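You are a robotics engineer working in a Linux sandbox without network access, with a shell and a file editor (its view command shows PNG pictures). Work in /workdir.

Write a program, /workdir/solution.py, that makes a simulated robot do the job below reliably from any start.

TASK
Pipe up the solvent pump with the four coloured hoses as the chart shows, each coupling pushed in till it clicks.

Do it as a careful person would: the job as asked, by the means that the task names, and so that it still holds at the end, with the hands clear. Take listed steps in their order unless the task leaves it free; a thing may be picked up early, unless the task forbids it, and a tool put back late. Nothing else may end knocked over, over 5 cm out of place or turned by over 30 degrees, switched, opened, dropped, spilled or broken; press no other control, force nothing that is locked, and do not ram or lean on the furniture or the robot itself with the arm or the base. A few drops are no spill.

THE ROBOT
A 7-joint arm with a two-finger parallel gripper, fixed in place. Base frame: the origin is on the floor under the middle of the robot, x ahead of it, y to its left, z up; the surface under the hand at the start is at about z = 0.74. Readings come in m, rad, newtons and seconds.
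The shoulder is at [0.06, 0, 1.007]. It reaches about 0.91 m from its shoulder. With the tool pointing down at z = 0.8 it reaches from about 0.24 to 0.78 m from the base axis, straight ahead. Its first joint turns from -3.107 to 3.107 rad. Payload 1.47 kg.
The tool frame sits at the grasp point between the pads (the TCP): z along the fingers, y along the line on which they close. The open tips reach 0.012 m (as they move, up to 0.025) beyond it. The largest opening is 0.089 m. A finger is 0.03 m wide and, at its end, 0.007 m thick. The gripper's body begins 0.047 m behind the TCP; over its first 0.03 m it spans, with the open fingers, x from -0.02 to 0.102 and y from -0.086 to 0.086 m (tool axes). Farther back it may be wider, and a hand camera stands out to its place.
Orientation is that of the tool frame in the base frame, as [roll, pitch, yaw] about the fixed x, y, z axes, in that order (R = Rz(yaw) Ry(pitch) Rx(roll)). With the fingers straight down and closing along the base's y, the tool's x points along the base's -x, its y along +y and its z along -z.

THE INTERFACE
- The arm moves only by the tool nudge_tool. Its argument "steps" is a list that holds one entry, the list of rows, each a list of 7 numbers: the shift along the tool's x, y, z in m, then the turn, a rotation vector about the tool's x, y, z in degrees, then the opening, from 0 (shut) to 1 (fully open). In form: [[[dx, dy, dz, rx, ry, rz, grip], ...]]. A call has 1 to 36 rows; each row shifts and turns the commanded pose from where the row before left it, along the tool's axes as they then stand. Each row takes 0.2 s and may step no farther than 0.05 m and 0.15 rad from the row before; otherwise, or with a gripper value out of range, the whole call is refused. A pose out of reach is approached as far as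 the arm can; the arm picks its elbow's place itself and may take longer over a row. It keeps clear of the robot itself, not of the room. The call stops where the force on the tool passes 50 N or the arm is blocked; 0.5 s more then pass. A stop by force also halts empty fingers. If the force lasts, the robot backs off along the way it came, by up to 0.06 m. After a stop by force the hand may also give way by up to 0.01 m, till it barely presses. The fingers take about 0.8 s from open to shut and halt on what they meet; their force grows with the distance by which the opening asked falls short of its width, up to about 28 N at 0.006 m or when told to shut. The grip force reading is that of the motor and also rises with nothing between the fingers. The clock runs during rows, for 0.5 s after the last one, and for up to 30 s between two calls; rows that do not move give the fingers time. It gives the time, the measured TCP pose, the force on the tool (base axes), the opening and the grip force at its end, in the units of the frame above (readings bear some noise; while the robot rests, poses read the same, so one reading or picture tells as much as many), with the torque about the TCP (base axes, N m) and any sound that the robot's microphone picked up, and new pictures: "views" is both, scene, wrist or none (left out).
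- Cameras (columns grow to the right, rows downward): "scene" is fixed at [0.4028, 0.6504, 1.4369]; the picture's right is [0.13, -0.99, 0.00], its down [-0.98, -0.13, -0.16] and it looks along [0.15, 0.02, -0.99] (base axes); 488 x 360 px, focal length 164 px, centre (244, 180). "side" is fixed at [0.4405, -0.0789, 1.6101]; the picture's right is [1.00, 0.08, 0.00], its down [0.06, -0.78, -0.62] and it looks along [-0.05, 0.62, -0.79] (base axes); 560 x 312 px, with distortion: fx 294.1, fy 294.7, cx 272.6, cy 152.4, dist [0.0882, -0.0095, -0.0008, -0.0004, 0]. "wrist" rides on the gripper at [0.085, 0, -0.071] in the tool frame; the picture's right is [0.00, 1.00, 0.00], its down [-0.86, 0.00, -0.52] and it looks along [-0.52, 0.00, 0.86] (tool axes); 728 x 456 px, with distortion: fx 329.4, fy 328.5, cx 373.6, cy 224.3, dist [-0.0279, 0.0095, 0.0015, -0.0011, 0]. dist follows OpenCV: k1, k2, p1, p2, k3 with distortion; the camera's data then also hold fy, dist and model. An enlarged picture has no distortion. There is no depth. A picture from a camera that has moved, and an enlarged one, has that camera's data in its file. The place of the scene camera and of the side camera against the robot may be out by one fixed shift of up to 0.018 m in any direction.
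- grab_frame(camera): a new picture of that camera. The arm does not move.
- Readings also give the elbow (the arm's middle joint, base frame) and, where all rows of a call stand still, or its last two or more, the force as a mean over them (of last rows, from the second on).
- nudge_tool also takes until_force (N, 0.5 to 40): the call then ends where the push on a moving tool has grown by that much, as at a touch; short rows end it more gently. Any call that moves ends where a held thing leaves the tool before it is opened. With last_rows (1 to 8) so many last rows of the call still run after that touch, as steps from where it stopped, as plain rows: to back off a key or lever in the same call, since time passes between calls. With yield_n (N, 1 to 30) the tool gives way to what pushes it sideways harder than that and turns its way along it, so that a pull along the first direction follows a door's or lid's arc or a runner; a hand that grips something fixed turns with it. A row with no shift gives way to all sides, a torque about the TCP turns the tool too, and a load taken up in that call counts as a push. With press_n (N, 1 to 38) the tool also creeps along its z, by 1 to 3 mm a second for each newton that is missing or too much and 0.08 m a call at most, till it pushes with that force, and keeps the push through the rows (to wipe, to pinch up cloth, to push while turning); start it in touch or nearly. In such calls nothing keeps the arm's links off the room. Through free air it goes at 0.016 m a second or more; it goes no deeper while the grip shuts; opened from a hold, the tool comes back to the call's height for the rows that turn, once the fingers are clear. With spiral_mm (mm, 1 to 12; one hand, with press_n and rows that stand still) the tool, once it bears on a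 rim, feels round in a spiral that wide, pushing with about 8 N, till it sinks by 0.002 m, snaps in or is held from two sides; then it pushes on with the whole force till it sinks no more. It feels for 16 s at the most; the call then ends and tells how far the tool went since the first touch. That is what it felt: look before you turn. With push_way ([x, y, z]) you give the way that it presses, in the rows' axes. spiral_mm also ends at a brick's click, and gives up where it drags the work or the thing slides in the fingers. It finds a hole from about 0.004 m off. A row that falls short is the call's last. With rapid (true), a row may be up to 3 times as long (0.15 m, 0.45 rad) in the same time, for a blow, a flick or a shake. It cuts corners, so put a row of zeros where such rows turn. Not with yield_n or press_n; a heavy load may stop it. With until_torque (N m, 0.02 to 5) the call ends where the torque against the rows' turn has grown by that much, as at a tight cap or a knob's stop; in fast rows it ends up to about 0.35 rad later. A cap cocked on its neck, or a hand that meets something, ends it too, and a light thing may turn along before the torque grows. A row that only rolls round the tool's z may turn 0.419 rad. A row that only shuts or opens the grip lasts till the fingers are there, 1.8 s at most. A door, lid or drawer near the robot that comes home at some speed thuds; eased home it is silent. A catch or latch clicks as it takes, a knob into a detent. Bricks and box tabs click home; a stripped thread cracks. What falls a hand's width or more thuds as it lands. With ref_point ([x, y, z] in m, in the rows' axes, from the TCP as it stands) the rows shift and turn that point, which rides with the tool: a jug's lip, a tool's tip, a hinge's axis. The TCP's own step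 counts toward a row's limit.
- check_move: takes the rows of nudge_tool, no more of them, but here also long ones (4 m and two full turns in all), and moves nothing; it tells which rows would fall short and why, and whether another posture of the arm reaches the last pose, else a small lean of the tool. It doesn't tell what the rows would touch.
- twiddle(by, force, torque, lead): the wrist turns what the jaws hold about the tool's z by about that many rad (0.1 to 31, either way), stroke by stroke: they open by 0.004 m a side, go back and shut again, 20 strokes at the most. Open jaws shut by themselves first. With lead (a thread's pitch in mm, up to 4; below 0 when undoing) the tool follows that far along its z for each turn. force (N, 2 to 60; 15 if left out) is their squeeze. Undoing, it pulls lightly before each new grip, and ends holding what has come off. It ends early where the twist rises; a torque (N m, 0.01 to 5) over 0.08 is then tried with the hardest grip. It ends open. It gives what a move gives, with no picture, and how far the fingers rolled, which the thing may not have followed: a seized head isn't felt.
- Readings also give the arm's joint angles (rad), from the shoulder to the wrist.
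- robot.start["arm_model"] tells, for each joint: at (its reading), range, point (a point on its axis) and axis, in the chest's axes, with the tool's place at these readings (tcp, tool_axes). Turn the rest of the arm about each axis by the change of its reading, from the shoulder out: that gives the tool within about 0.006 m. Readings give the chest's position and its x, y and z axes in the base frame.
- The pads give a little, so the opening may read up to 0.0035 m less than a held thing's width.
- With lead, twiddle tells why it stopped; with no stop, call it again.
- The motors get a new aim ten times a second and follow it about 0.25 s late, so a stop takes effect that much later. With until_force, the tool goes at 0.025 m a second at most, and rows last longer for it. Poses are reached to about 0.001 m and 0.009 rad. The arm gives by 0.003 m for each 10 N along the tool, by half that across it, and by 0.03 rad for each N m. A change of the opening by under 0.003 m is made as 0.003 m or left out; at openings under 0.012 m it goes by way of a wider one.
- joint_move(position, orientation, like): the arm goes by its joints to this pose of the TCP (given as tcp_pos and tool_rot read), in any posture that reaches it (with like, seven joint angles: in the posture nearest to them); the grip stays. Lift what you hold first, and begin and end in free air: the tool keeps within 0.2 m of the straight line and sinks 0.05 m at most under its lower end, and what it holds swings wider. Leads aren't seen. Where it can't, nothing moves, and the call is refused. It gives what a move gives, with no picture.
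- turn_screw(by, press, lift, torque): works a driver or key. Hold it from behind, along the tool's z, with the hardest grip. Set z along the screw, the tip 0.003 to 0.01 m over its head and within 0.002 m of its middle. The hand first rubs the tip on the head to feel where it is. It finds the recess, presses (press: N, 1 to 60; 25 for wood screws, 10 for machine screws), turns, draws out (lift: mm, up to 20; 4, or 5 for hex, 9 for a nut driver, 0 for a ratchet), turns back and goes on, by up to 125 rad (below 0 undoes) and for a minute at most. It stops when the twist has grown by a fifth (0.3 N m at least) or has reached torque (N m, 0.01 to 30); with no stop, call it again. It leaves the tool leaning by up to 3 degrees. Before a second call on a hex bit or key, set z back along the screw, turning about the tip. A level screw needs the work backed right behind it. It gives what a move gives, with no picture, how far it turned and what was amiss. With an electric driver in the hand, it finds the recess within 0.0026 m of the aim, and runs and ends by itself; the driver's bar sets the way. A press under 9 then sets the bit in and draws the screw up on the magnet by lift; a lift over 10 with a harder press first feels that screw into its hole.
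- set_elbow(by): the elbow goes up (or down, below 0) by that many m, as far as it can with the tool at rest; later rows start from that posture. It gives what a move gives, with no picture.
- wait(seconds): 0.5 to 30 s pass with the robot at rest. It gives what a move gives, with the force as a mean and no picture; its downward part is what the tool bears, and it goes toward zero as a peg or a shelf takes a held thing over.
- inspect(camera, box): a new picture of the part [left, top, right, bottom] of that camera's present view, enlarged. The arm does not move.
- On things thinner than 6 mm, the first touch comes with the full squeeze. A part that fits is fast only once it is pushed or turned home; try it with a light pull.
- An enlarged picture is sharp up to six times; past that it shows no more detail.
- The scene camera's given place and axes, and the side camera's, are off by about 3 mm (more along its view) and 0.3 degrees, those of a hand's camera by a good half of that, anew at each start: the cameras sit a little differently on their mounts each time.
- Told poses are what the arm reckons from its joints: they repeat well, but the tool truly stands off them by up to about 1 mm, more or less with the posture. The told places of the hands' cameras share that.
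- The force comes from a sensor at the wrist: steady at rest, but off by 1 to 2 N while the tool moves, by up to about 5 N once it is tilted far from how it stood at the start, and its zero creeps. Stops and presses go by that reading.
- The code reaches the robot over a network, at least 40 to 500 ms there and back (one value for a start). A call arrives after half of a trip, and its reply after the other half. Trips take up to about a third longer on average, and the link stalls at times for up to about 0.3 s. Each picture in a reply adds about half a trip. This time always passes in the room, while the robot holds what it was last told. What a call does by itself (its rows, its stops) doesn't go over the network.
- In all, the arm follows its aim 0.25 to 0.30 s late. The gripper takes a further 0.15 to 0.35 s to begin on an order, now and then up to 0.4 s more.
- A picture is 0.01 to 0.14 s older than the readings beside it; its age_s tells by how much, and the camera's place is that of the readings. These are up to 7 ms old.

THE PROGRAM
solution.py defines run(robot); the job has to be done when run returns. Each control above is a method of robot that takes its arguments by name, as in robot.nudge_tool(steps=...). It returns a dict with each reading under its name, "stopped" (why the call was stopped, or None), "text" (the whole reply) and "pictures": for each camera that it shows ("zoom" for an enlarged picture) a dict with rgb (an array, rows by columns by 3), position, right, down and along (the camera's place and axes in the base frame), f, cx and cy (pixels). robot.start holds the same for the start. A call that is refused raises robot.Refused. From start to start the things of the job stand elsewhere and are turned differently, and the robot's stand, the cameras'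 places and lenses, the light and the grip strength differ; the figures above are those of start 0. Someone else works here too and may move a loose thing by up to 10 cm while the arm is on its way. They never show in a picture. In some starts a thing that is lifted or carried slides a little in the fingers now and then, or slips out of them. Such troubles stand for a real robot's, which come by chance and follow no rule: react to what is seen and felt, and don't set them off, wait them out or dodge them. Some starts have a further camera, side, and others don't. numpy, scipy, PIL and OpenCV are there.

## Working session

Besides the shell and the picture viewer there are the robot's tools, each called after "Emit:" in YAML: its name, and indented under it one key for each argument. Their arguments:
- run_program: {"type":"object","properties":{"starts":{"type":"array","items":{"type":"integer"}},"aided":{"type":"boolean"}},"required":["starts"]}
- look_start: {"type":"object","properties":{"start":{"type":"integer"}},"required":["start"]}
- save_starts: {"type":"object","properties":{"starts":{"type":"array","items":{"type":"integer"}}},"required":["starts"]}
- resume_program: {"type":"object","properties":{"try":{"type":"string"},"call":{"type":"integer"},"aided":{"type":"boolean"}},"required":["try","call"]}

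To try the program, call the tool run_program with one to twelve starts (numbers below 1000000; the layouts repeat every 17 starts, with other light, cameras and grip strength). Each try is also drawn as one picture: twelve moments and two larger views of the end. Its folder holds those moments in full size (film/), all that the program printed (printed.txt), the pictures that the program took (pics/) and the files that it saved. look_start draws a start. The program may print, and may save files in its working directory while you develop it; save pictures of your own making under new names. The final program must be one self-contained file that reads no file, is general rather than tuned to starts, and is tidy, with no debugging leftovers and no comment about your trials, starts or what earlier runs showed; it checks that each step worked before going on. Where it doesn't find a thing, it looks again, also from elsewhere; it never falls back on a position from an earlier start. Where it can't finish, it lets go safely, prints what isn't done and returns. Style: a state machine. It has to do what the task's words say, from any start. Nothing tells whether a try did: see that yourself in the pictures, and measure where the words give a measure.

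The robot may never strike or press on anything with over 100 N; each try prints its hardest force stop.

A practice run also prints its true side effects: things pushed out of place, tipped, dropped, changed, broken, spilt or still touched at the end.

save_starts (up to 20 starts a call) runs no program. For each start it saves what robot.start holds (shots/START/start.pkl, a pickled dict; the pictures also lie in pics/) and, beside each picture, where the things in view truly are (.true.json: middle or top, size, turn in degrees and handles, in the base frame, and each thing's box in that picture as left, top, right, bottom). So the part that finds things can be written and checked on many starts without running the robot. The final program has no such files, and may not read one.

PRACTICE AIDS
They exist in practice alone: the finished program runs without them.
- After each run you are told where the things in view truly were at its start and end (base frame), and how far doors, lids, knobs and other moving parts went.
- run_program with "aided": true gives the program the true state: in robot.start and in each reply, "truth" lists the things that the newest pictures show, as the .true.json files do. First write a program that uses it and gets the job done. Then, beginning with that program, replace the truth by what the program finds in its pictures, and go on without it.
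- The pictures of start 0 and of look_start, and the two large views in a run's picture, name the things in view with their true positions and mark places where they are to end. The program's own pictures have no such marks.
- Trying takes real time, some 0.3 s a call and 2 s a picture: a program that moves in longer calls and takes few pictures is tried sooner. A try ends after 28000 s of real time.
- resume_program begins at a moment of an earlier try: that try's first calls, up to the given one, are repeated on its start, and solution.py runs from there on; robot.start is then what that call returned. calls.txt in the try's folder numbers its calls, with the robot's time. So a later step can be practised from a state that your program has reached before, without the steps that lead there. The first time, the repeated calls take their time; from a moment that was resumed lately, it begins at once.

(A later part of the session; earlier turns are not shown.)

Emit:
run_program:
  starts: [405,406,407,408,409,410,411,412,413,414,415,416]

```text
start 405: the program ran to its end; ended at 959 s after 458 calls; force stops 0; side effects: none; picture: runs/042_start405/film.png
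truly, at the start (base frame, m): green hose middle [0.407, 0.373, 0.743]; green coupling middle [0.49, 0.436, 0.747], turned -83.0 degrees; green coupling middle [0.503, 0.332, 0.747], turned -83.0 degrees; red hose middle [0.383, 0.145, 0.744]; red coupling middle [0.487, 0.172, 0.747], turned -104.0 degrees; red coupling middle [0.453, 0.068, 0.748], turned -108.0 degrees; blue hose middle [0.441, 0.037, 0.743]; blue coupling middle [0.508, 0.118, 0.747], turned -69.0 degrees; blue coupling middle [0.545, 0.02, 0.747], turned -69.0 degrees; yellow hose middle [0.408, -0.097, 0.743]; yellow coupling middle [0.499, -0.045, 0.747], turned -90.0 degrees; yellow coupling middle [0.499, -0.149, 0.747], turned -90.0 degrees; spares carton middle [0.825, -0.26, 0.975], turned -93.0 degrees
truly, at the end (base frame, m): green hose middle [0.506, 0.191, 0.756]; green coupling middle [0.588, 0.278, 0.77], turned -90.0 degrees; green coupling middle [0.588, 0.103, 0.77], turned -90.0 degrees; red hose middle [0.498, -0.045, 0.756]; red coupling middle [0.588, -0.005, 0.77], turned -90.0 degrees; red coupling middle [0.588, -0.085, 0.77], turned -90.0 degrees; blue hose middle [0.512, 0.26, 0.76]; blue coupling middle [0.588, 0.365, 0.77], turned -90.0 degrees; blue coupling middle [0.588, 0.155, 0.77], turned -90.0 degrees; yellow hose middle [0.506, 0.137, 0.758]; yellow coupling middle [0.588, 0.226, 0.77], turned -89.0 degrees; yellow coupling middle [0.588, 0.047, 0.77], turned -91.0 degrees
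All four hoses are connected.

start 406: the program ran to its end; ended at 1046 s after 479 calls; force stops 0; side effects: none; picture: runs/042_start406/film.png
truly, at the start (base frame, m): green hose middle [0.626, 0.367, 0.743]; green coupling middle [0.717, 0.418, 0.747], turned -90.0 degrees; red hose middle [0.517, 0.302, 0.743]; red coupling middle [0.602, 0.363, 0.748], turned -85.0 degrees; red coupling middle [0.613, 0.258, 0.747], turned -85.0 degrees; blue hose middle [0.511, 0.065, 0.743]; blue coupling middle [0.58, 0.14, 0.747], turned -71.0 degrees; blue coupling middle [0.614, 0.049, 0.747], turned -71.0 degrees; yellow hose middle [0.522, -0.045, 0.743]; yellow coupling middle [0.625, -0.016, 0.747], turned -104.0 degrees; yellow coupling middle [0.595, -0.118, 0.747], turned -103.0 degrees
truly, at the end (base frame, m): green hose middle [0.556, 0.19, 0.756]; green coupling middle [0.638, 0.278, 0.77], turned -90.0 degrees; green coupling middle [0.638, 0.103, 0.77], turned -91.0 degrees; red hose middle [0.548, -0.046, 0.757]; red coupling middle [0.638, -0.005, 0.77], turned -90.0 degrees; red coupling middle [0.638, -0.085, 0.77], turned -89.0 degrees; blue hose middle [0.562, 0.261, 0.76]; blue coupling middle [0.638, 0.365, 0.77], turned -90.0 degrees; blue coupling middle [0.638, 0.155, 0.77], turned -90.0 degrees; yellow hose middle [0.556, 0.137, 0.761]; yellow coupling middle [0.638, 0.226, 0.77], turned -90.0 degrees; yellow coupling middle [0.638, 0.047, 0.77], turned -90.0 degrees
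All four hoses are connected.

start 407: the program ran to its end; ended at 1036 s after 446 calls; force stops 0; side effects: none; picture: runs/042_start407/film.png
truly, at the start (base frame, m): green hose middle [0.525, 0.318, 0.743]; green coupling middle [0.603, 0.389, 0.747], turned -78.0 degrees; green coupling middle [0.625, 0.287, 0.747], turned -78.0 degrees; red hose middle [0.504, 0.152, 0.745]; red coupling middle [0.587, 0.224, 0.747], turned -75.0 degrees; red coupling middle [0.598, 0.123, 0.748], turned -75.0 degrees; blue hose middle [0.477, 0.052, 0.746]; blue coupling middle [0.575, 0.061, 0.747], turned -117.0 degrees; blue coupling middle [0.545, -0.028, 0.747], turned -112.0 degrees; yellow hose middle [0.483, -0.101, 0.743]; yellow coupling middle [0.585, -0.077, 0.747], turned -107.0 degrees; yellow coupling middle [0.555, -0.177, 0.747], turned -107.0 degrees
truly, at the end (base frame, m): green hose middle [0.555, 0.142, 0.759]; green coupling middle [0.638, 0.228, 0.769], turned -90.0 degrees; green coupling middle [0.638, 0.053, 0.77], turned -90.0 degrees; red hose middle [0.548, -0.096, 0.755]; red coupling middle [0.638, -0.055, 0.77], turned -90.0 degrees; red coupling middle [0.638, -0.135, 0.77], turned -90.0 degrees; blue hose middle [0.562, 0.211, 0.757]; blue coupling middle [0.638, 0.315, 0.77], turned -89.0 degrees; blue coupling middle [0.638, 0.106, 0.77], turned -92.0 degrees; yellow hose middle [0.557, 0.086, 0.754]; yellow coupling middle [0.638, 0.176, 0.77], turned -89.0 degrees; yellow coupling middle [0.638, -0.003, 0.77], turned -90.0 degrees
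All four hoses are connected.

start 408: the program ran to its end; ended at 1329 s after 566 calls; force stops 0; side effects: none; picture: runs/042_start408/film.png
truly, at the start (base frame, m): green hose middle [0.257, 0.54, 0.743]; green coupling middle [0.291, 0.639, 0.747], turned -49.0 degrees; green coupling middle [0.36, 0.561, 0.747], turned -48.0 degrees; red hose middle [0.326, 0.412, 0.743]; red coupling middle [0.385, 0.498, 0.747], turned -64.0 degrees; red coupling middle [0.431, 0.405, 0.747], turned -64.0 degrees; blue hose middle [0.476, 0.293, 0.743]; blue coupling middle [0.521, 0.387, 0.747], turned -55.0 degrees; blue coupling middle [0.58, 0.302, 0.747], turned -55.0 degrees; yellow hose middle [0.53, 0.233, 0.745]; yellow coupling middle [0.533, 0.338, 0.748], turned -31.0 degrees; yellow coupling middle [0.622, 0.284, 0.747], turned -31.0 degrees
truly, at the end (base frame, m): green hose middle [0.364, 0.493, 0.756]; green coupling middle [0.361, 0.612, 0.77], turned -45.0 degrees; green coupling middle [0.485, 0.489, 0.77], turned -46.0 degrees; red hose middle [0.526, 0.32, 0.756]; red coupling middle [0.561, 0.412, 0.77], turned -45.0 degrees; red coupling middle [0.618, 0.356, 0.77], turned -45.0 degrees; blue hose middle [0.319, 0.546, 0.763]; blue coupling middle [0.3, 0.674, 0.77], turned -45.0 degrees; blue coupling middle [0.448, 0.526, 0.77], turned -45.0 degrees; yellow hose middle [0.402, 0.455, 0.758]; yellow coupling middle [0.398, 0.576, 0.77], turned -45.0 degrees; yellow coupling middle [0.524, 0.449, 0.77], turned -46.0 degrees
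All four hoses are connected.

start 409: the program ran to its end; ended at 955 s after 441 calls; force stops 0; side effects: none; picture: runs/042_start409/film.png
truly, at the start (base frame, m): green hose middle [0.278, 0.372, 0.743]; green coupling middle [0.336, 0.459, 0.747], turned -64.0 degrees; green coupling middle [0.382, 0.366, 0.747], turned -64.0 degrees; red hose middle [0.356, 0.202, 0.749]; red coupling middle [0.462, 0.22, 0.748], turned -111.0 degrees; red coupling middle [0.416, 0.11, 0.748], turned -119.0 degrees; blue hose middle [0.35, 0.184, 0.743]; blue coupling middle [0.413, 0.26, 0.747], turned -74.0 degrees; blue coupling middle [0.458, 0.162, 0.747], turned -76.0 degrees; yellow hose middle [0.333, -0.004, 0.743]; yellow coupling middle [0.432, 0.028, 0.747], turned -102.0 degrees; yellow coupling middle [0.41, -0.074, 0.747], turned -102.0 degrees
truly, at the end (base frame, m): green hose middle [0.405, 0.241, 0.759]; green coupling middle [0.488, 0.328, 0.77], turned -89.0 degrees; green coupling middle [0.488, 0.153, 0.77], turned -91.0 degrees; red hose middle [0.398, 0.004, 0.757]; red coupling middle [0.488, 0.045, 0.77], turned -90.0 degrees; red coupling middle [0.488, -0.035, 0.77], turned -90.0 degrees; blue hose middle [0.412, 0.311, 0.758]; blue coupling middle [0.488, 0.415, 0.77], turned -89.0 degrees; blue coupling middle [0.488, 0.205, 0.77], turned -91.0 degrees; yellow hose middle [0.406, 0.187, 0.761]; yellow coupling middle [0.488, 0.276, 0.77], turned -90.0 degrees; yellow coupling middle [0.488, 0.097, 0.77], turned -90.0 degrees
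All four hoses are connected.

start 410: the program ran to its end; ended at 1247 s after 572 calls; force stops 0; side effects: none; picture: runs/042_start410/film.png
truly, at the start (base frame, m): green hose middle [0.48, 0.303, 0.743]; green coupling middle [0.585, 0.299, 0.747], turned -122.0 degrees; green coupling middle [0.53, 0.211, 0.747], turned -122.0 degrees; red hose middle [0.422, 0.121, 0.743]; red coupling middle [0.527, 0.126, 0.747], turned -119.0 degrees; red coupling middle [0.472, 0.023, 0.747], turned -125.0 degrees; blue hose middle [0.423, 0.02, 0.745]; blue coupling middle [0.506, 0.085, 0.748], turned -81.0 degrees; blue coupling middle [0.521, -0.02, 0.747], turned -82.0 degrees; yellow hose middle [0.405, -0.175, 0.743]; yellow coupling middle [0.46, -0.085, 0.747], turned -61.0 degrees; yellow coupling middle [0.51, -0.177, 0.747], turned -61.0 degrees
truly, at the end (base frame, m): green hose middle [0.456, 0.041, 0.759]; green coupling middle [0.538, 0.128, 0.77], turned -90.0 degrees; green coupling middle [0.538, -0.047, 0.77], turned -90.0 degrees; red hose middle [0.448, -0.194, 0.757]; red coupling middle [0.538, -0.155, 0.77], turned -90.0 degrees; red coupling middle [0.538, -0.235, 0.77], turned -90.0 degrees; blue hose middle [0.462, 0.11, 0.758]; blue coupling middle [0.538, 0.215, 0.77], turned -89.0 degrees; blue coupling middle [0.538, 0.005, 0.77], turned -90.0 degrees; yellow hose middle [0.455, -0.013, 0.761]; yellow coupling middle [0.538, 0.076, 0.77], turned -90.0 degrees; yellow coupling middle [0.538, -0.103, 0.77], turned -90.0 degrees
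All four hoses are connected.

start 411: the program ran to its end; ended at 1180 s after 481 calls; force stops 0; side effects: none; picture: runs/042_start411/film.png
truly, at the start (base frame, m): green hose middle [0.477, 0.494, 0.743]; green coupling middle [0.581, 0.484, 0.747], turned -125.0 degrees; green coupling middle [0.521, 0.4, 0.747], turned -125.0 degrees; red hose middle [0.399, 0.17, 0.743]; red coupling middle [0.489, 0.224, 0.747], turned -89.0 degrees; red coupling middle [0.492, 0.12, 0.747], turned -88.0 degrees; blue hose middle [0.415, 0.055, 0.743]; blue coupling middle [0.517, 0.078, 0.747], turned -107.0 degrees; blue coupling middle [0.487, -0.021, 0.747], turned -107.0 degrees; yellow hose middle [0.407, -0.024, 0.745]; yellow coupling middle [0.495, 0.032, 0.747], turned -88.0 degrees; yellow coupling middle [0.501, -0.072, 0.747], turned -88.0 degrees
truly, at the end (base frame, m): green hose middle [0.456, 0.241, 0.755]; green coupling middle [0.538, 0.328, 0.77], turned -89.0 degrees; green coupling middle [0.538, 0.153, 0.77], turned -91.0 degrees; red hose middle [0.449, 0.005, 0.755]; red coupling middle [0.538, 0.045, 0.77], turned -90.0 degrees; red coupling middle [0.538, -0.035, 0.77], turned -90.0 degrees; blue hose middle [0.463, 0.31, 0.759]; blue coupling middle [0.538, 0.415, 0.77], turned -90.0 degrees; blue coupling middle [0.538, 0.205, 0.77], turned -90.0 degrees; yellow hose middle [0.456, 0.185, 0.756]; yellow coupling middle [0.538, 0.276, 0.769], turned -88.0 degrees; yellow coupling middle [0.538, 0.097, 0.77], turned -91.0 degrees
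All four hoses are connected.

start 412: the program ran to its end; ended at 1091 s after 539 calls; force stops 0; side effects: none; picture: runs/042_start412/film.png
truly, at the start (base frame, m): green hose middle [0.461, 0.203, 0.743]; green coupling middle [0.511, 0.294, 0.747], turned -59.0 degrees; green coupling middle [0.565, 0.205, 0.747], turned -59.0 degrees; red hose middle [0.432, -0.074, 0.743]; red coupling middle [0.494, 0.01, 0.747], turned -67.0 degrees; red coupling middle [0.536, -0.086, 0.747], turned -67.0 degrees; blue hose middle [0.513, 0.005, 0.743]; blue coupling middle [0.593, 0.088, 0.747], turned -100.0 degrees; blue coupling middle [0.575, -0.014, 0.747], turned -100.0 degrees; yellow hose middle [0.52, -0.177, 0.743]; yellow coupling middle [0.623, -0.158, 0.747], turned -110.0 degrees; yellow coupling middle [0.588, -0.256, 0.747], turned -110.0 degrees
truly, at the end (base frame, m): green hose middle [0.556, 0.041, 0.758]; green coupling middle [0.638, 0.128, 0.77], turned -90.0 degrees; green coupling middle [0.638, -0.047, 0.77], turned -90.0 degrees; red hose middle [0.548, -0.195, 0.755]; red coupling middle [0.638, -0.155, 0.77], turned -90.0 degrees; red coupling middle [0.638, -0.235, 0.769], turned -90.0 degrees; blue hose middle [0.573, 0.095, 0.759]; blue coupling middle [0.638, 0.215, 0.77], turned -90.0 degrees; blue coupling middle [0.638, 0.005, 0.77], turned -91.0 degrees; yellow hose middle [0.556, -0.013, 0.76]; yellow coupling middle [0.638, 0.076, 0.77], turned -90.0 degrees; yellow coupling middle [0.638, -0.103, 0.77], turned -90.0 degrees
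All four hoses are connected.

start 413: the program ran to its end; ended at 1073 s after 479 calls; force stops 0; side effects: none; picture: runs/042_start413/film.png
truly, at the start (base frame, m): green hose middle [0.382, 0.312, 0.743]; green coupling middle [0.474, 0.363, 0.747], turned -91.0 degrees; green coupling middle [0.472, 0.259, 0.747], turned -91.0 degrees; red hose middle [0.403, 0.162, 0.743]; red coupling middle [0.496, 0.21, 0.747], turned -93.0 degrees; red coupling middle [0.491, 0.106, 0.747], turned -93.0 degrees; blue hose middle [0.471, 0.037, 0.743]; blue coupling middle [0.564, 0.086, 0.747], turned -92.0 degrees; blue coupling middle [0.56, -0.018, 0.747], turned -92.0 degrees; yellow hose middle [0.452, -0.087, 0.743]; yellow coupling middle [0.556, -0.074, 0.747], turned -113.0 degrees; yellow coupling middle [0.516, -0.17, 0.747], turned -113.0 degrees
truly, at the end (base frame, m): green hose middle [0.505, 0.141, 0.761]; green coupling middle [0.588, 0.228, 0.77], turned -90.0 degrees; green coupling middle [0.588, 0.053, 0.77], turned -90.0 degrees; red hose middle [0.498, -0.095, 0.757]; red coupling middle [0.588, -0.055, 0.77], turned -90.0 degrees; red coupling middle [0.588, -0.135, 0.77], turned -90.0 degrees; blue hose middle [0.512, 0.21, 0.758]; blue coupling middle [0.588, 0.315, 0.77], turned -89.0 degrees; blue coupling middle [0.588, 0.105, 0.77], turned -90.0 degrees; yellow hose middle [0.506, 0.087, 0.759]; yellow coupling middle [0.588, 0.176, 0.77], turned -89.0 degrees; yellow coupling middle [0.588, -0.003, 0.77], turned -90.0 degrees
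All four hoses are connected.

start 414: the program ran to its end; ended at 1083 s after 527 calls; force stops 0; side effects: none; picture: runs/042_start414/film.png
truly, at the start (base frame, m): green hose middle [0.569, 0.282, 0.743]; green coupling middle [0.67, 0.309, 0.747], turned -105.0 degrees; green coupling middle [0.643, 0.208, 0.747], turned -105.0 degrees; red hose middle [0.573, -0.025, 0.743]; red coupling middle [0.676, 0.019, 0.747], turned -93.0 degrees; red coupling middle [0.648, -0.093, 0.747], turned -99.0 degrees; blue hose middle [0.571, -0.006, 0.745]; blue coupling middle [0.624, 0.074, 0.747], turned -68.0 degrees; blue coupling middle [0.677, 0.0, 0.747], turned -60.0 degrees; yellow hose middle [0.572, -0.313, 0.743]; yellow coupling middle [0.62, -0.22, 0.747], turned -57.0 degrees; yellow coupling middle [0.676, -0.307, 0.747], turned -57.0 degrees
truly, at the end (base frame, m): green hose middle [0.606, 0.041, 0.757]; green coupling middle [0.688, 0.128, 0.77], turned -90.0 degrees; green coupling middle [0.688, -0.047, 0.77], turned -90.0 degrees; red hose middle [0.598, -0.196, 0.757]; red coupling middle [0.688, -0.155, 0.77], turned -90.0 degrees; red coupling middle [0.688, -0.235, 0.77], turned -90.0 degrees; blue hose middle [0.612, 0.111, 0.757]; blue coupling middle [0.688, 0.215, 0.77], turned -89.0 degrees; blue coupling middle [0.688, 0.005, 0.77], turned -91.0 degrees; yellow hose middle [0.606, -0.013, 0.758]; yellow coupling middle [0.688, 0.076, 0.77], turned -90.0 degrees; yellow coupling middle [0.688, -0.103, 0.77], turned -90.0 degrees
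All four hoses are connected.

start 415: the program ran to its end; ended at 939 s after 449 calls; force stops 0; side effects: none; picture: runs/042_start415/film.png
truly, at the start (base frame, m): green hose middle [0.366, 0.29, 0.743]; green coupling middle [0.461, 0.333, 0.747], turned -95.0 degrees; green coupling middle [0.452, 0.229, 0.747], turned -95.0 degrees; red hose middle [0.372, 0.144, 0.743]; red coupling middle [0.476, 0.161, 0.747], turned -111.0 degrees; red coupling middle [0.439, 0.064, 0.747], turned -110.0 degrees; blue hose middle [0.354, -0.026, 0.743]; blue coupling middle [0.451, 0.011, 0.747], turned -99.0 degrees; blue coupling middle [0.436, -0.092, 0.747], turned -99.0 degrees; yellow hose middle [0.353, -0.247, 0.743]; yellow coupling middle [0.404, -0.156, 0.747], turned -59.0 degrees; yellow coupling middle [0.458, -0.245, 0.747], turned -59.0 degrees; spares carton middle [0.725, -0.36, 0.975], turned -93.0 degrees; spares carton middle [0.725, -0.432, 0.975], turned -90.0 degrees; spares carton middle [0.725, -0.504, 0.975], turned -87.0 degrees
truly, at the end (base frame, m): green hose middle [0.406, 0.091, 0.755]; green coupling middle [0.488, 0.178, 0.77], turned -90.0 degrees; green coupling middle [0.488, 0.003, 0.77], turned -90.0 degrees; red hose middle [0.395, -0.149, 0.766]; red coupling middle [0.488, -0.105, 0.771], turned -89.0 degrees; red coupling middle [0.487, -0.185, 0.771], turned -90.0 degrees; blue hose middle [0.413, 0.16, 0.755]; blue coupling middle [0.488, 0.265, 0.77], turned -89.0 degrees; blue coupling middle [0.488, 0.055, 0.77], turned -90.0 degrees; yellow hose middle [0.406, 0.037, 0.757]; yellow coupling middle [0.488, 0.126, 0.77], turned -90.0 degrees; yellow coupling middle [0.488, -0.053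, 0.77], turned -90.0 degrees
All four hoses are connected.

start 416: the program ran to its end; ended at 919 s after 437 calls; force stops 0; side effects: none; picture: runs/042_start416/film.png
truly, at the start (base frame, m): green hose middle [0.373, 0.331, 0.743]; green coupling middle [0.469, 0.373, 0.747], turned -96.0 degrees; green coupling middle [0.457, 0.269, 0.747], turned -96.0 degrees; red hose middle [0.451, 0.082, 0.743]; red coupling middle [0.537, 0.143, 0.747], turned -84.0 degrees; red coupling middle [0.545, 0.039, 0.747], turned -85.0 degrees; blue hose middle [0.439, 0.129, 0.745]; blue coupling middle [0.528, 0.175, 0.747], turned -92.0 degrees; blue coupling middle [0.532, 0.091, 0.747], turned -82.0 degrees; yellow hose middle [0.417, -0.152, 0.743]; yellow coupling middle [0.504, -0.093, 0.747], turned -86.0 degrees; yellow coupling middle [0.512, -0.197, 0.747], turned -86.0 degrees
truly, at the end (base frame, m): green hose middle [0.505, 0.141, 0.759]; green coupling middle [0.588, 0.228, 0.77], turned -90.0 degrees; green coupling middle [0.588, 0.053, 0.77], turned -90.0 degrees; red hose middle [0.498, -0.095, 0.757]; red coupling middle [0.588, -0.055, 0.77], turned -90.0 degrees; red coupling middle [0.588, -0.135, 0.77], turned -90.0 degrees; blue hose middle [0.513, 0.209, 0.755]; blue coupling middle [0.588, 0.315, 0.77], turned -89.0 degrees; blue coupling middle [0.588, 0.105, 0.77], turned -91.0 degrees; yellow hose middle [0.507, 0.088, 0.756]; yellow coupling middle [0.588, 0.176, 0.77], turned -90.0 degrees; yellow coupling middle [0.588, -0.003, 0.77], turned -90.0 degrees
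All four hoses are connected.
```

```bash
cd /workdir && cp solution.py solution_042.py && md5sum solution.py && wc -l solution.py && tail -5 solution.py && cat runs/042_start4*/printed.txt | sort | uniq -c && python3 - <<'P'
import cv2,numpy as np
ims=[cv2.imread(f'runs/042_start{s}/film.png')[600:] for s in (412,415)]
cv2.imwrite('v/a.png',np.vstack(ims))
P
```

```text
f731cee2a04922f4f62b3ed396e39a3a  solution.py
1619 solution.py
        print("Not connected: " + ", ".join(missing) if missing else "All four hoses are connected.")


def run(robot):
    Job(robot).run()
     12 All four hoses are connected.
```

View /workdir/v/a.png

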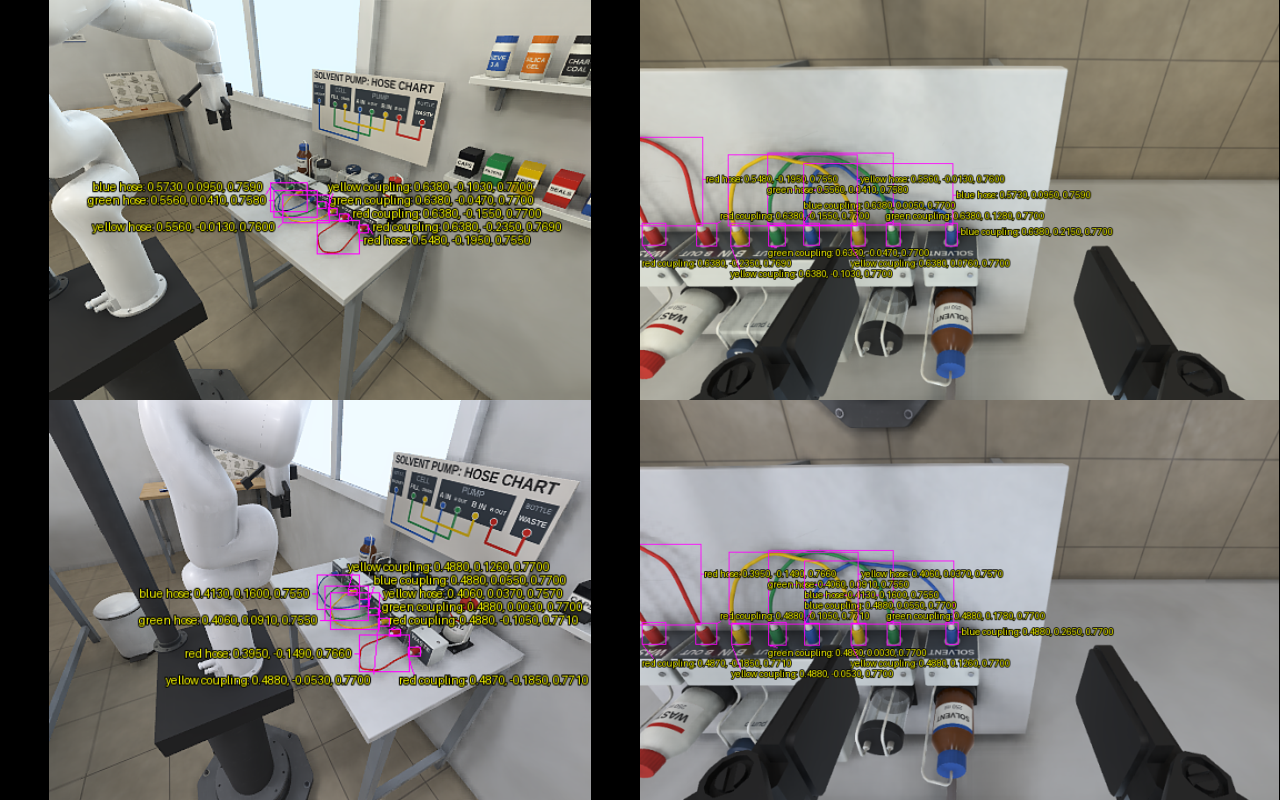

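Emit:
run_program:
  starts: [418,419,420,421,451,468]

```text
start 418: the program ran to its end; ended at 1546 s after 702 calls; force stops 0; side effects: none; picture: runs/043_start418/film.png
truly, at the start (base frame, m): green hose middle [0.587, 0.277, 0.743]; green coupling middle [0.657, 0.35, 0.747], turned -88.0 degrees; green coupling middle [0.689, 0.218, 0.747], turned -92.0 degrees; red hose middle [0.425, 0.082, 0.745]; red coupling middle [0.466, 0.169, 0.747], turned -57.0 degrees; red coupling middle [0.52, 0.113, 0.748], turned -43.0 degrees; blue hose middle [0.454, 0.091, 0.743]; blue coupling middle [0.546, 0.138, 0.747], turned -95.0 degrees; blue coupling middle [0.542, 0.026, 0.747], turned -98.0 degrees; yellow hose middle [0.47, -0.035, 0.743]; yellow coupling middle [0.577, -0.028, 0.747], turned -113.0 degrees; yellow coupling middle [0.527, -0.12, 0.747], turned -114.0 degrees
truly, at the end (base frame, m): green hose middle [0.509, 0.086, 0.756]; green coupling middle [0.588, 0.178, 0.77], turned -90.0 degrees; green coupling middle [0.588, 0.003, 0.77], turned -90.0 degrees; red hose middle [0.498, -0.146, 0.756]; red coupling middle [0.588, -0.105, 0.77], turned -90.0 degrees; red coupling middle [0.588, -0.185, 0.77], turned -90.0 degrees; blue hose middle [0.513, 0.16, 0.756]; blue coupling middle [0.588, 0.265, 0.77], turned -89.0 degrees; blue coupling middle [0.588, 0.055, 0.77], turned -91.0 degrees; yellow hose middle [0.506, 0.037, 0.759]; yellow coupling middle [0.588, 0.126, 0.77], turned -90.0 degrees; yellow coupling middle [0.588, -0.053, 0.77], turned -90.0 degrees
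All four hoses are connected.

start 419: the program ran to its end; ended at 1664 s after 676 calls; force stops 0; side effects: none; picture: runs/043_start419/film.png
truly, at the start (base frame, m): green hose middle [0.245, 0.181, 0.742]; green coupling middle [0.255, 0.289, 0.748], turned -34.0 degrees; green coupling middle [0.339, 0.222, 0.747], turned -34.0 degrees; red hose middle [0.272, 0.313, 0.743]; red coupling middle [0.318, 0.407, 0.747], turned -56.0 degrees; red coupling middle [0.376, 0.321, 0.747], turned -56.0 degrees; blue hose middle [0.524, 0.057, 0.743]; blue coupling middle [0.564, 0.154, 0.747], turned -52.0 degrees; blue coupling middle [0.628, 0.071, 0.747], turned -52.0 degrees; yellow hose middle [0.564, -0.005, 0.745]; yellow coupling middle [0.597, 0.093, 0.747], turned -49.0 degrees; yellow coupling middle [0.667, 0.016, 0.747], turned -49.0 degrees
truly, at the end (base frame, m): green hose middle [0.399, 0.245, 0.76]; green coupling middle [0.396, 0.365, 0.77], turned -45.0 degrees; green coupling middle [0.52, 0.241, 0.77], turned -46.0 degrees; red hose middle [0.561, 0.073, 0.757]; red coupling middle [0.597, 0.165, 0.77], turned -45.0 degrees; red coupling middle [0.653, 0.108, 0.77], turned -45.0 degrees; blue hose middle [0.355, 0.298, 0.763]; blue coupling middle [0.335, 0.426, 0.77], turned -44.0 degrees; blue coupling middle [0.483, 0.278, 0.77], turned -46.0 degrees; yellow hose middle [0.438, 0.207, 0.758]; yellow coupling middle [0.433, 0.328, 0.77], turned -45.0 degrees; yellow coupling middle [0.56, 0.202, 0.77], turned -45.0 degrees
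All four hoses are connected.

start 420: the program ran to its end; ended at 947 s after 455 calls; force stops 0; side effects: none; picture: runs/043_start420/film.png
truly, at the start (base frame, m): green hose middle [0.35, 0.214, 0.745]; green coupling middle [0.44, 0.278, 0.747], turned -82.0 degrees; green coupling middle [0.439, 0.15, 0.748], turned -97.0 degrees; red hose middle [0.422, 0.15, 0.743]; red coupling middle [0.502, 0.217, 0.747], turned -80.0 degrees; red coupling middle [0.522, 0.115, 0.747], turned -82.0 degrees; blue hose middle [0.406, 0.023, 0.743]; blue coupling middle [0.504, 0.06, 0.747], turned -99.0 degrees; blue coupling middle [0.487, -0.043, 0.747], turned -99.0 degrees; yellow hose middle [0.313, -0.027, 0.743]; yellow coupling middle [0.39, 0.044, 0.748], turned -77.0 degrees; yellow coupling middle [0.414, -0.059, 0.747], turned -78.0 degrees
truly, at the end (base frame, m): green hose middle [0.456, 0.141, 0.757]; green coupling middle [0.538, 0.228, 0.77], turned -90.0 degrees; green coupling middle [0.538, 0.053, 0.77], turned -90.0 degrees; red hose middle [0.448, -0.095, 0.755]; red coupling middle [0.538, -0.055, 0.77], turned -90.0 degrees; red coupling middle [0.538, -0.135, 0.77], turned -90.0 degrees; blue hose middle [0.462, 0.211, 0.763]; blue coupling middle [0.538, 0.315, 0.77], turned -90.0 degrees; blue coupling middle [0.538, 0.105, 0.77], turned -90.0 degrees; yellow hose middle [0.456, 0.087, 0.759]; yellow coupling middle [0.538, 0.176, 0.77], turned -90.0 degrees; yellow coupling middle [0.538, -0.003, 0.77], turned -90.0 degrees
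All four hoses are connected.

start 421: the program ran to its end; ended at 1189 s after 564 calls; force stops 0; side effects: none; picture: runs/043_start421/film.png
truly, at the start (base frame, m): green hose middle [0.419, 0.326, 0.743]; green coupling middle [0.522, 0.348, 0.747], turned -108.0 degrees; green coupling middle [0.49, 0.249, 0.747], turned -108.0 degrees; red hose middle [0.461, 0.081, 0.743]; red coupling middle [0.524, 0.165, 0.747], turned -67.0 degrees; red coupling middle [0.565, 0.069, 0.747], turned -67.0 degrees; blue hose middle [0.421, -0.145, 0.748]; blue coupling middle [0.497, -0.076, 0.748], turned -79.0 degrees; blue coupling middle [0.522, -0.179, 0.748], turned -81.0 degrees; yellow hose middle [0.419, -0.134, 0.743]; yellow coupling middle [0.528, -0.139, 0.747], turned -120.0 degrees; yellow coupling middle [0.462, -0.227, 0.747], turned -122.0 degrees
truly, at the end (base frame, m): green hose middle [0.506, 0.091, 0.755]; green coupling middle [0.588, 0.178, 0.77], turned -89.0 degrees; green coupling middle [0.588, 0.003, 0.77], turned -90.0 degrees; red hose middle [0.498, -0.145, 0.758]; red coupling middle [0.588, -0.105, 0.77], turned -90.0 degrees; red coupling middle [0.588, -0.185, 0.77], turned -90.0 degrees; blue hose middle [0.512, 0.161, 0.76]; blue coupling middle [0.588, 0.265, 0.77], turned -90.0 degrees; blue coupling middle [0.588, 0.055, 0.77], turned -90.0 degrees; yellow hose middle [0.506, 0.037, 0.757]; yellow coupling middle [0.588, 0.126, 0.77], turned -90.0 degrees; yellow coupling middle [0.588, -0.053, 0.77], turned -90.0 degrees
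All four hoses are connected.

start 451: the program ran to its end; ended at 1423 s after 598 calls; force stops 0; side effects: none; picture: runs/043_start451/film.png
truly, at the start (base frame, m): green hose middle [0.372, 0.08, 0.745]; green coupling middle [0.418, 0.174, 0.748], turned -55.0 degrees; green coupling middle [0.476, 0.088, 0.747], turned -56.0 degrees; red hose middle [0.319, 0.074, 0.743]; red coupling middle [0.414, 0.117, 0.747], turned -97.0 degrees; red coupling middle [0.404, 0.014, 0.747], turned -95.0 degrees; blue hose middle [0.356, -0.072, 0.743]; blue coupling middle [0.454, -0.035, 0.747], turned -99.0 degrees; blue coupling middle [0.438, -0.137, 0.747], turned -98.0 degrees; yellow hose middle [0.568, -0.178, 0.805]; yellow coupling middle [0.597, -0.144, 0.75], turned -95.0 degrees; spares carton middle [0.725, -0.41, 0.975], turned -93.0 degrees; spares carton middle [0.725, -0.482, 0.975], turned -90.0 degrees; stock jar middle [0.725, -0.41, 1.242], turned -99.0 degrees; stock jar middle [0.725, -0.482, 1.242], turned -90.0 degrees; spares carton middle [0.725, -0.554, 0.975], turned -87.0 degrees
truly, at the end (base frame, m): green hose middle [0.406, 0.041, 0.755]; green coupling middle [0.488, 0.128, 0.77], turned -90.0 degrees; green coupling middle [0.488, -0.047, 0.77], turned -90.0 degrees; red hose middle [0.398, -0.195, 0.756]; red coupling middle [0.488, -0.155, 0.77], turned -90.0 degrees; red coupling middle [0.488, -0.235, 0.77], turned -90.0 degrees; blue hose middle [0.41, 0.11, 0.759]; blue coupling middle [0.488, 0.214, 0.77], turned -87.0 degrees; blue coupling middle [0.488, 0.006, 0.77], turned -93.0 degrees; yellow hose middle [0.482, 0.003, 0.787]; yellow coupling middle [0.488, 0.076, 0.77], turned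 -89.0 degrees; yellow coupling middle [0.488, -0.103, 0.771], turned -91.0 degrees
All four hoses are connected.

start 468: the program ran to its end; ended at 1483 s after 624 calls; force stops 0; side effects: none; picture: runs/043_start468/film.png
truly, at the start (base frame, m): green hose middle [0.372, 0.08, 0.745]; green coupling middle [0.418, 0.174, 0.748], turned -55.0 degrees; green coupling middle [0.476, 0.088, 0.747], turned -56.0 degrees; red hose middle [0.319, 0.074, 0.743]; red coupling middle [0.414, 0.117, 0.747], turned -97.0 degrees; red coupling middle [0.404, 0.014, 0.747], turned -95.0 degrees; blue hose middle [0.356, -0.072, 0.743]; blue coupling middle [0.454, -0.035, 0.747], turned -99.0 degrees; blue coupling middle [0.438, -0.137, 0.747], turned -98.0 degrees; yellow hose middle [0.568, -0.178, 0.805]; yellow coupling middle [0.597, -0.144, 0.75], turned -95.0 degrees; yellow coupling middle [0.578, -0.256, 0.748], turned -94.0 degrees; spares carton middle [0.725, -0.41, 0.975], turned -93.0 degrees; spares carton middle [0.725, -0.482, 0.975], turned -90.0 degrees
truly, at the end (base frame, m): green hose middle [0.407, 0.04, 0.755]; green coupling middle [0.488, 0.128, 0.77], turned -89.0 degrees; green coupling middle [0.488, -0.047, 0.77], turned -90.0 degrees; red hose middle [0.398, -0.196, 0.756]; red coupling middle [0.488, -0.155, 0.77], turned -90.0 degrees; red coupling middle [0.489, -0.235, 0.77], turned -90.0 degrees; blue hose middle [0.41, 0.11, 0.759]; blue coupling middle [0.488, 0.214, 0.77], turned -87.0 degrees; blue coupling middle [0.487, 0.006, 0.77], turned -93.0 degrees; yellow hose middle [0.481, -0.01, 0.789]; yellow coupling middle [0.488, 0.075, 0.77], turned -87.0 degrees; yellow coupling middle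 [0.487, -0.103, 0.771], turned -90.0 degrees
All four hoses are connected.
```

```bash
cd /workdir && cmp solution.py solution_042.py && echo unchanged && cat runs/043_start4*/printed.txt | sort | uniq -c
```

```text
unchanged
      6 All four hoses are connected.
```

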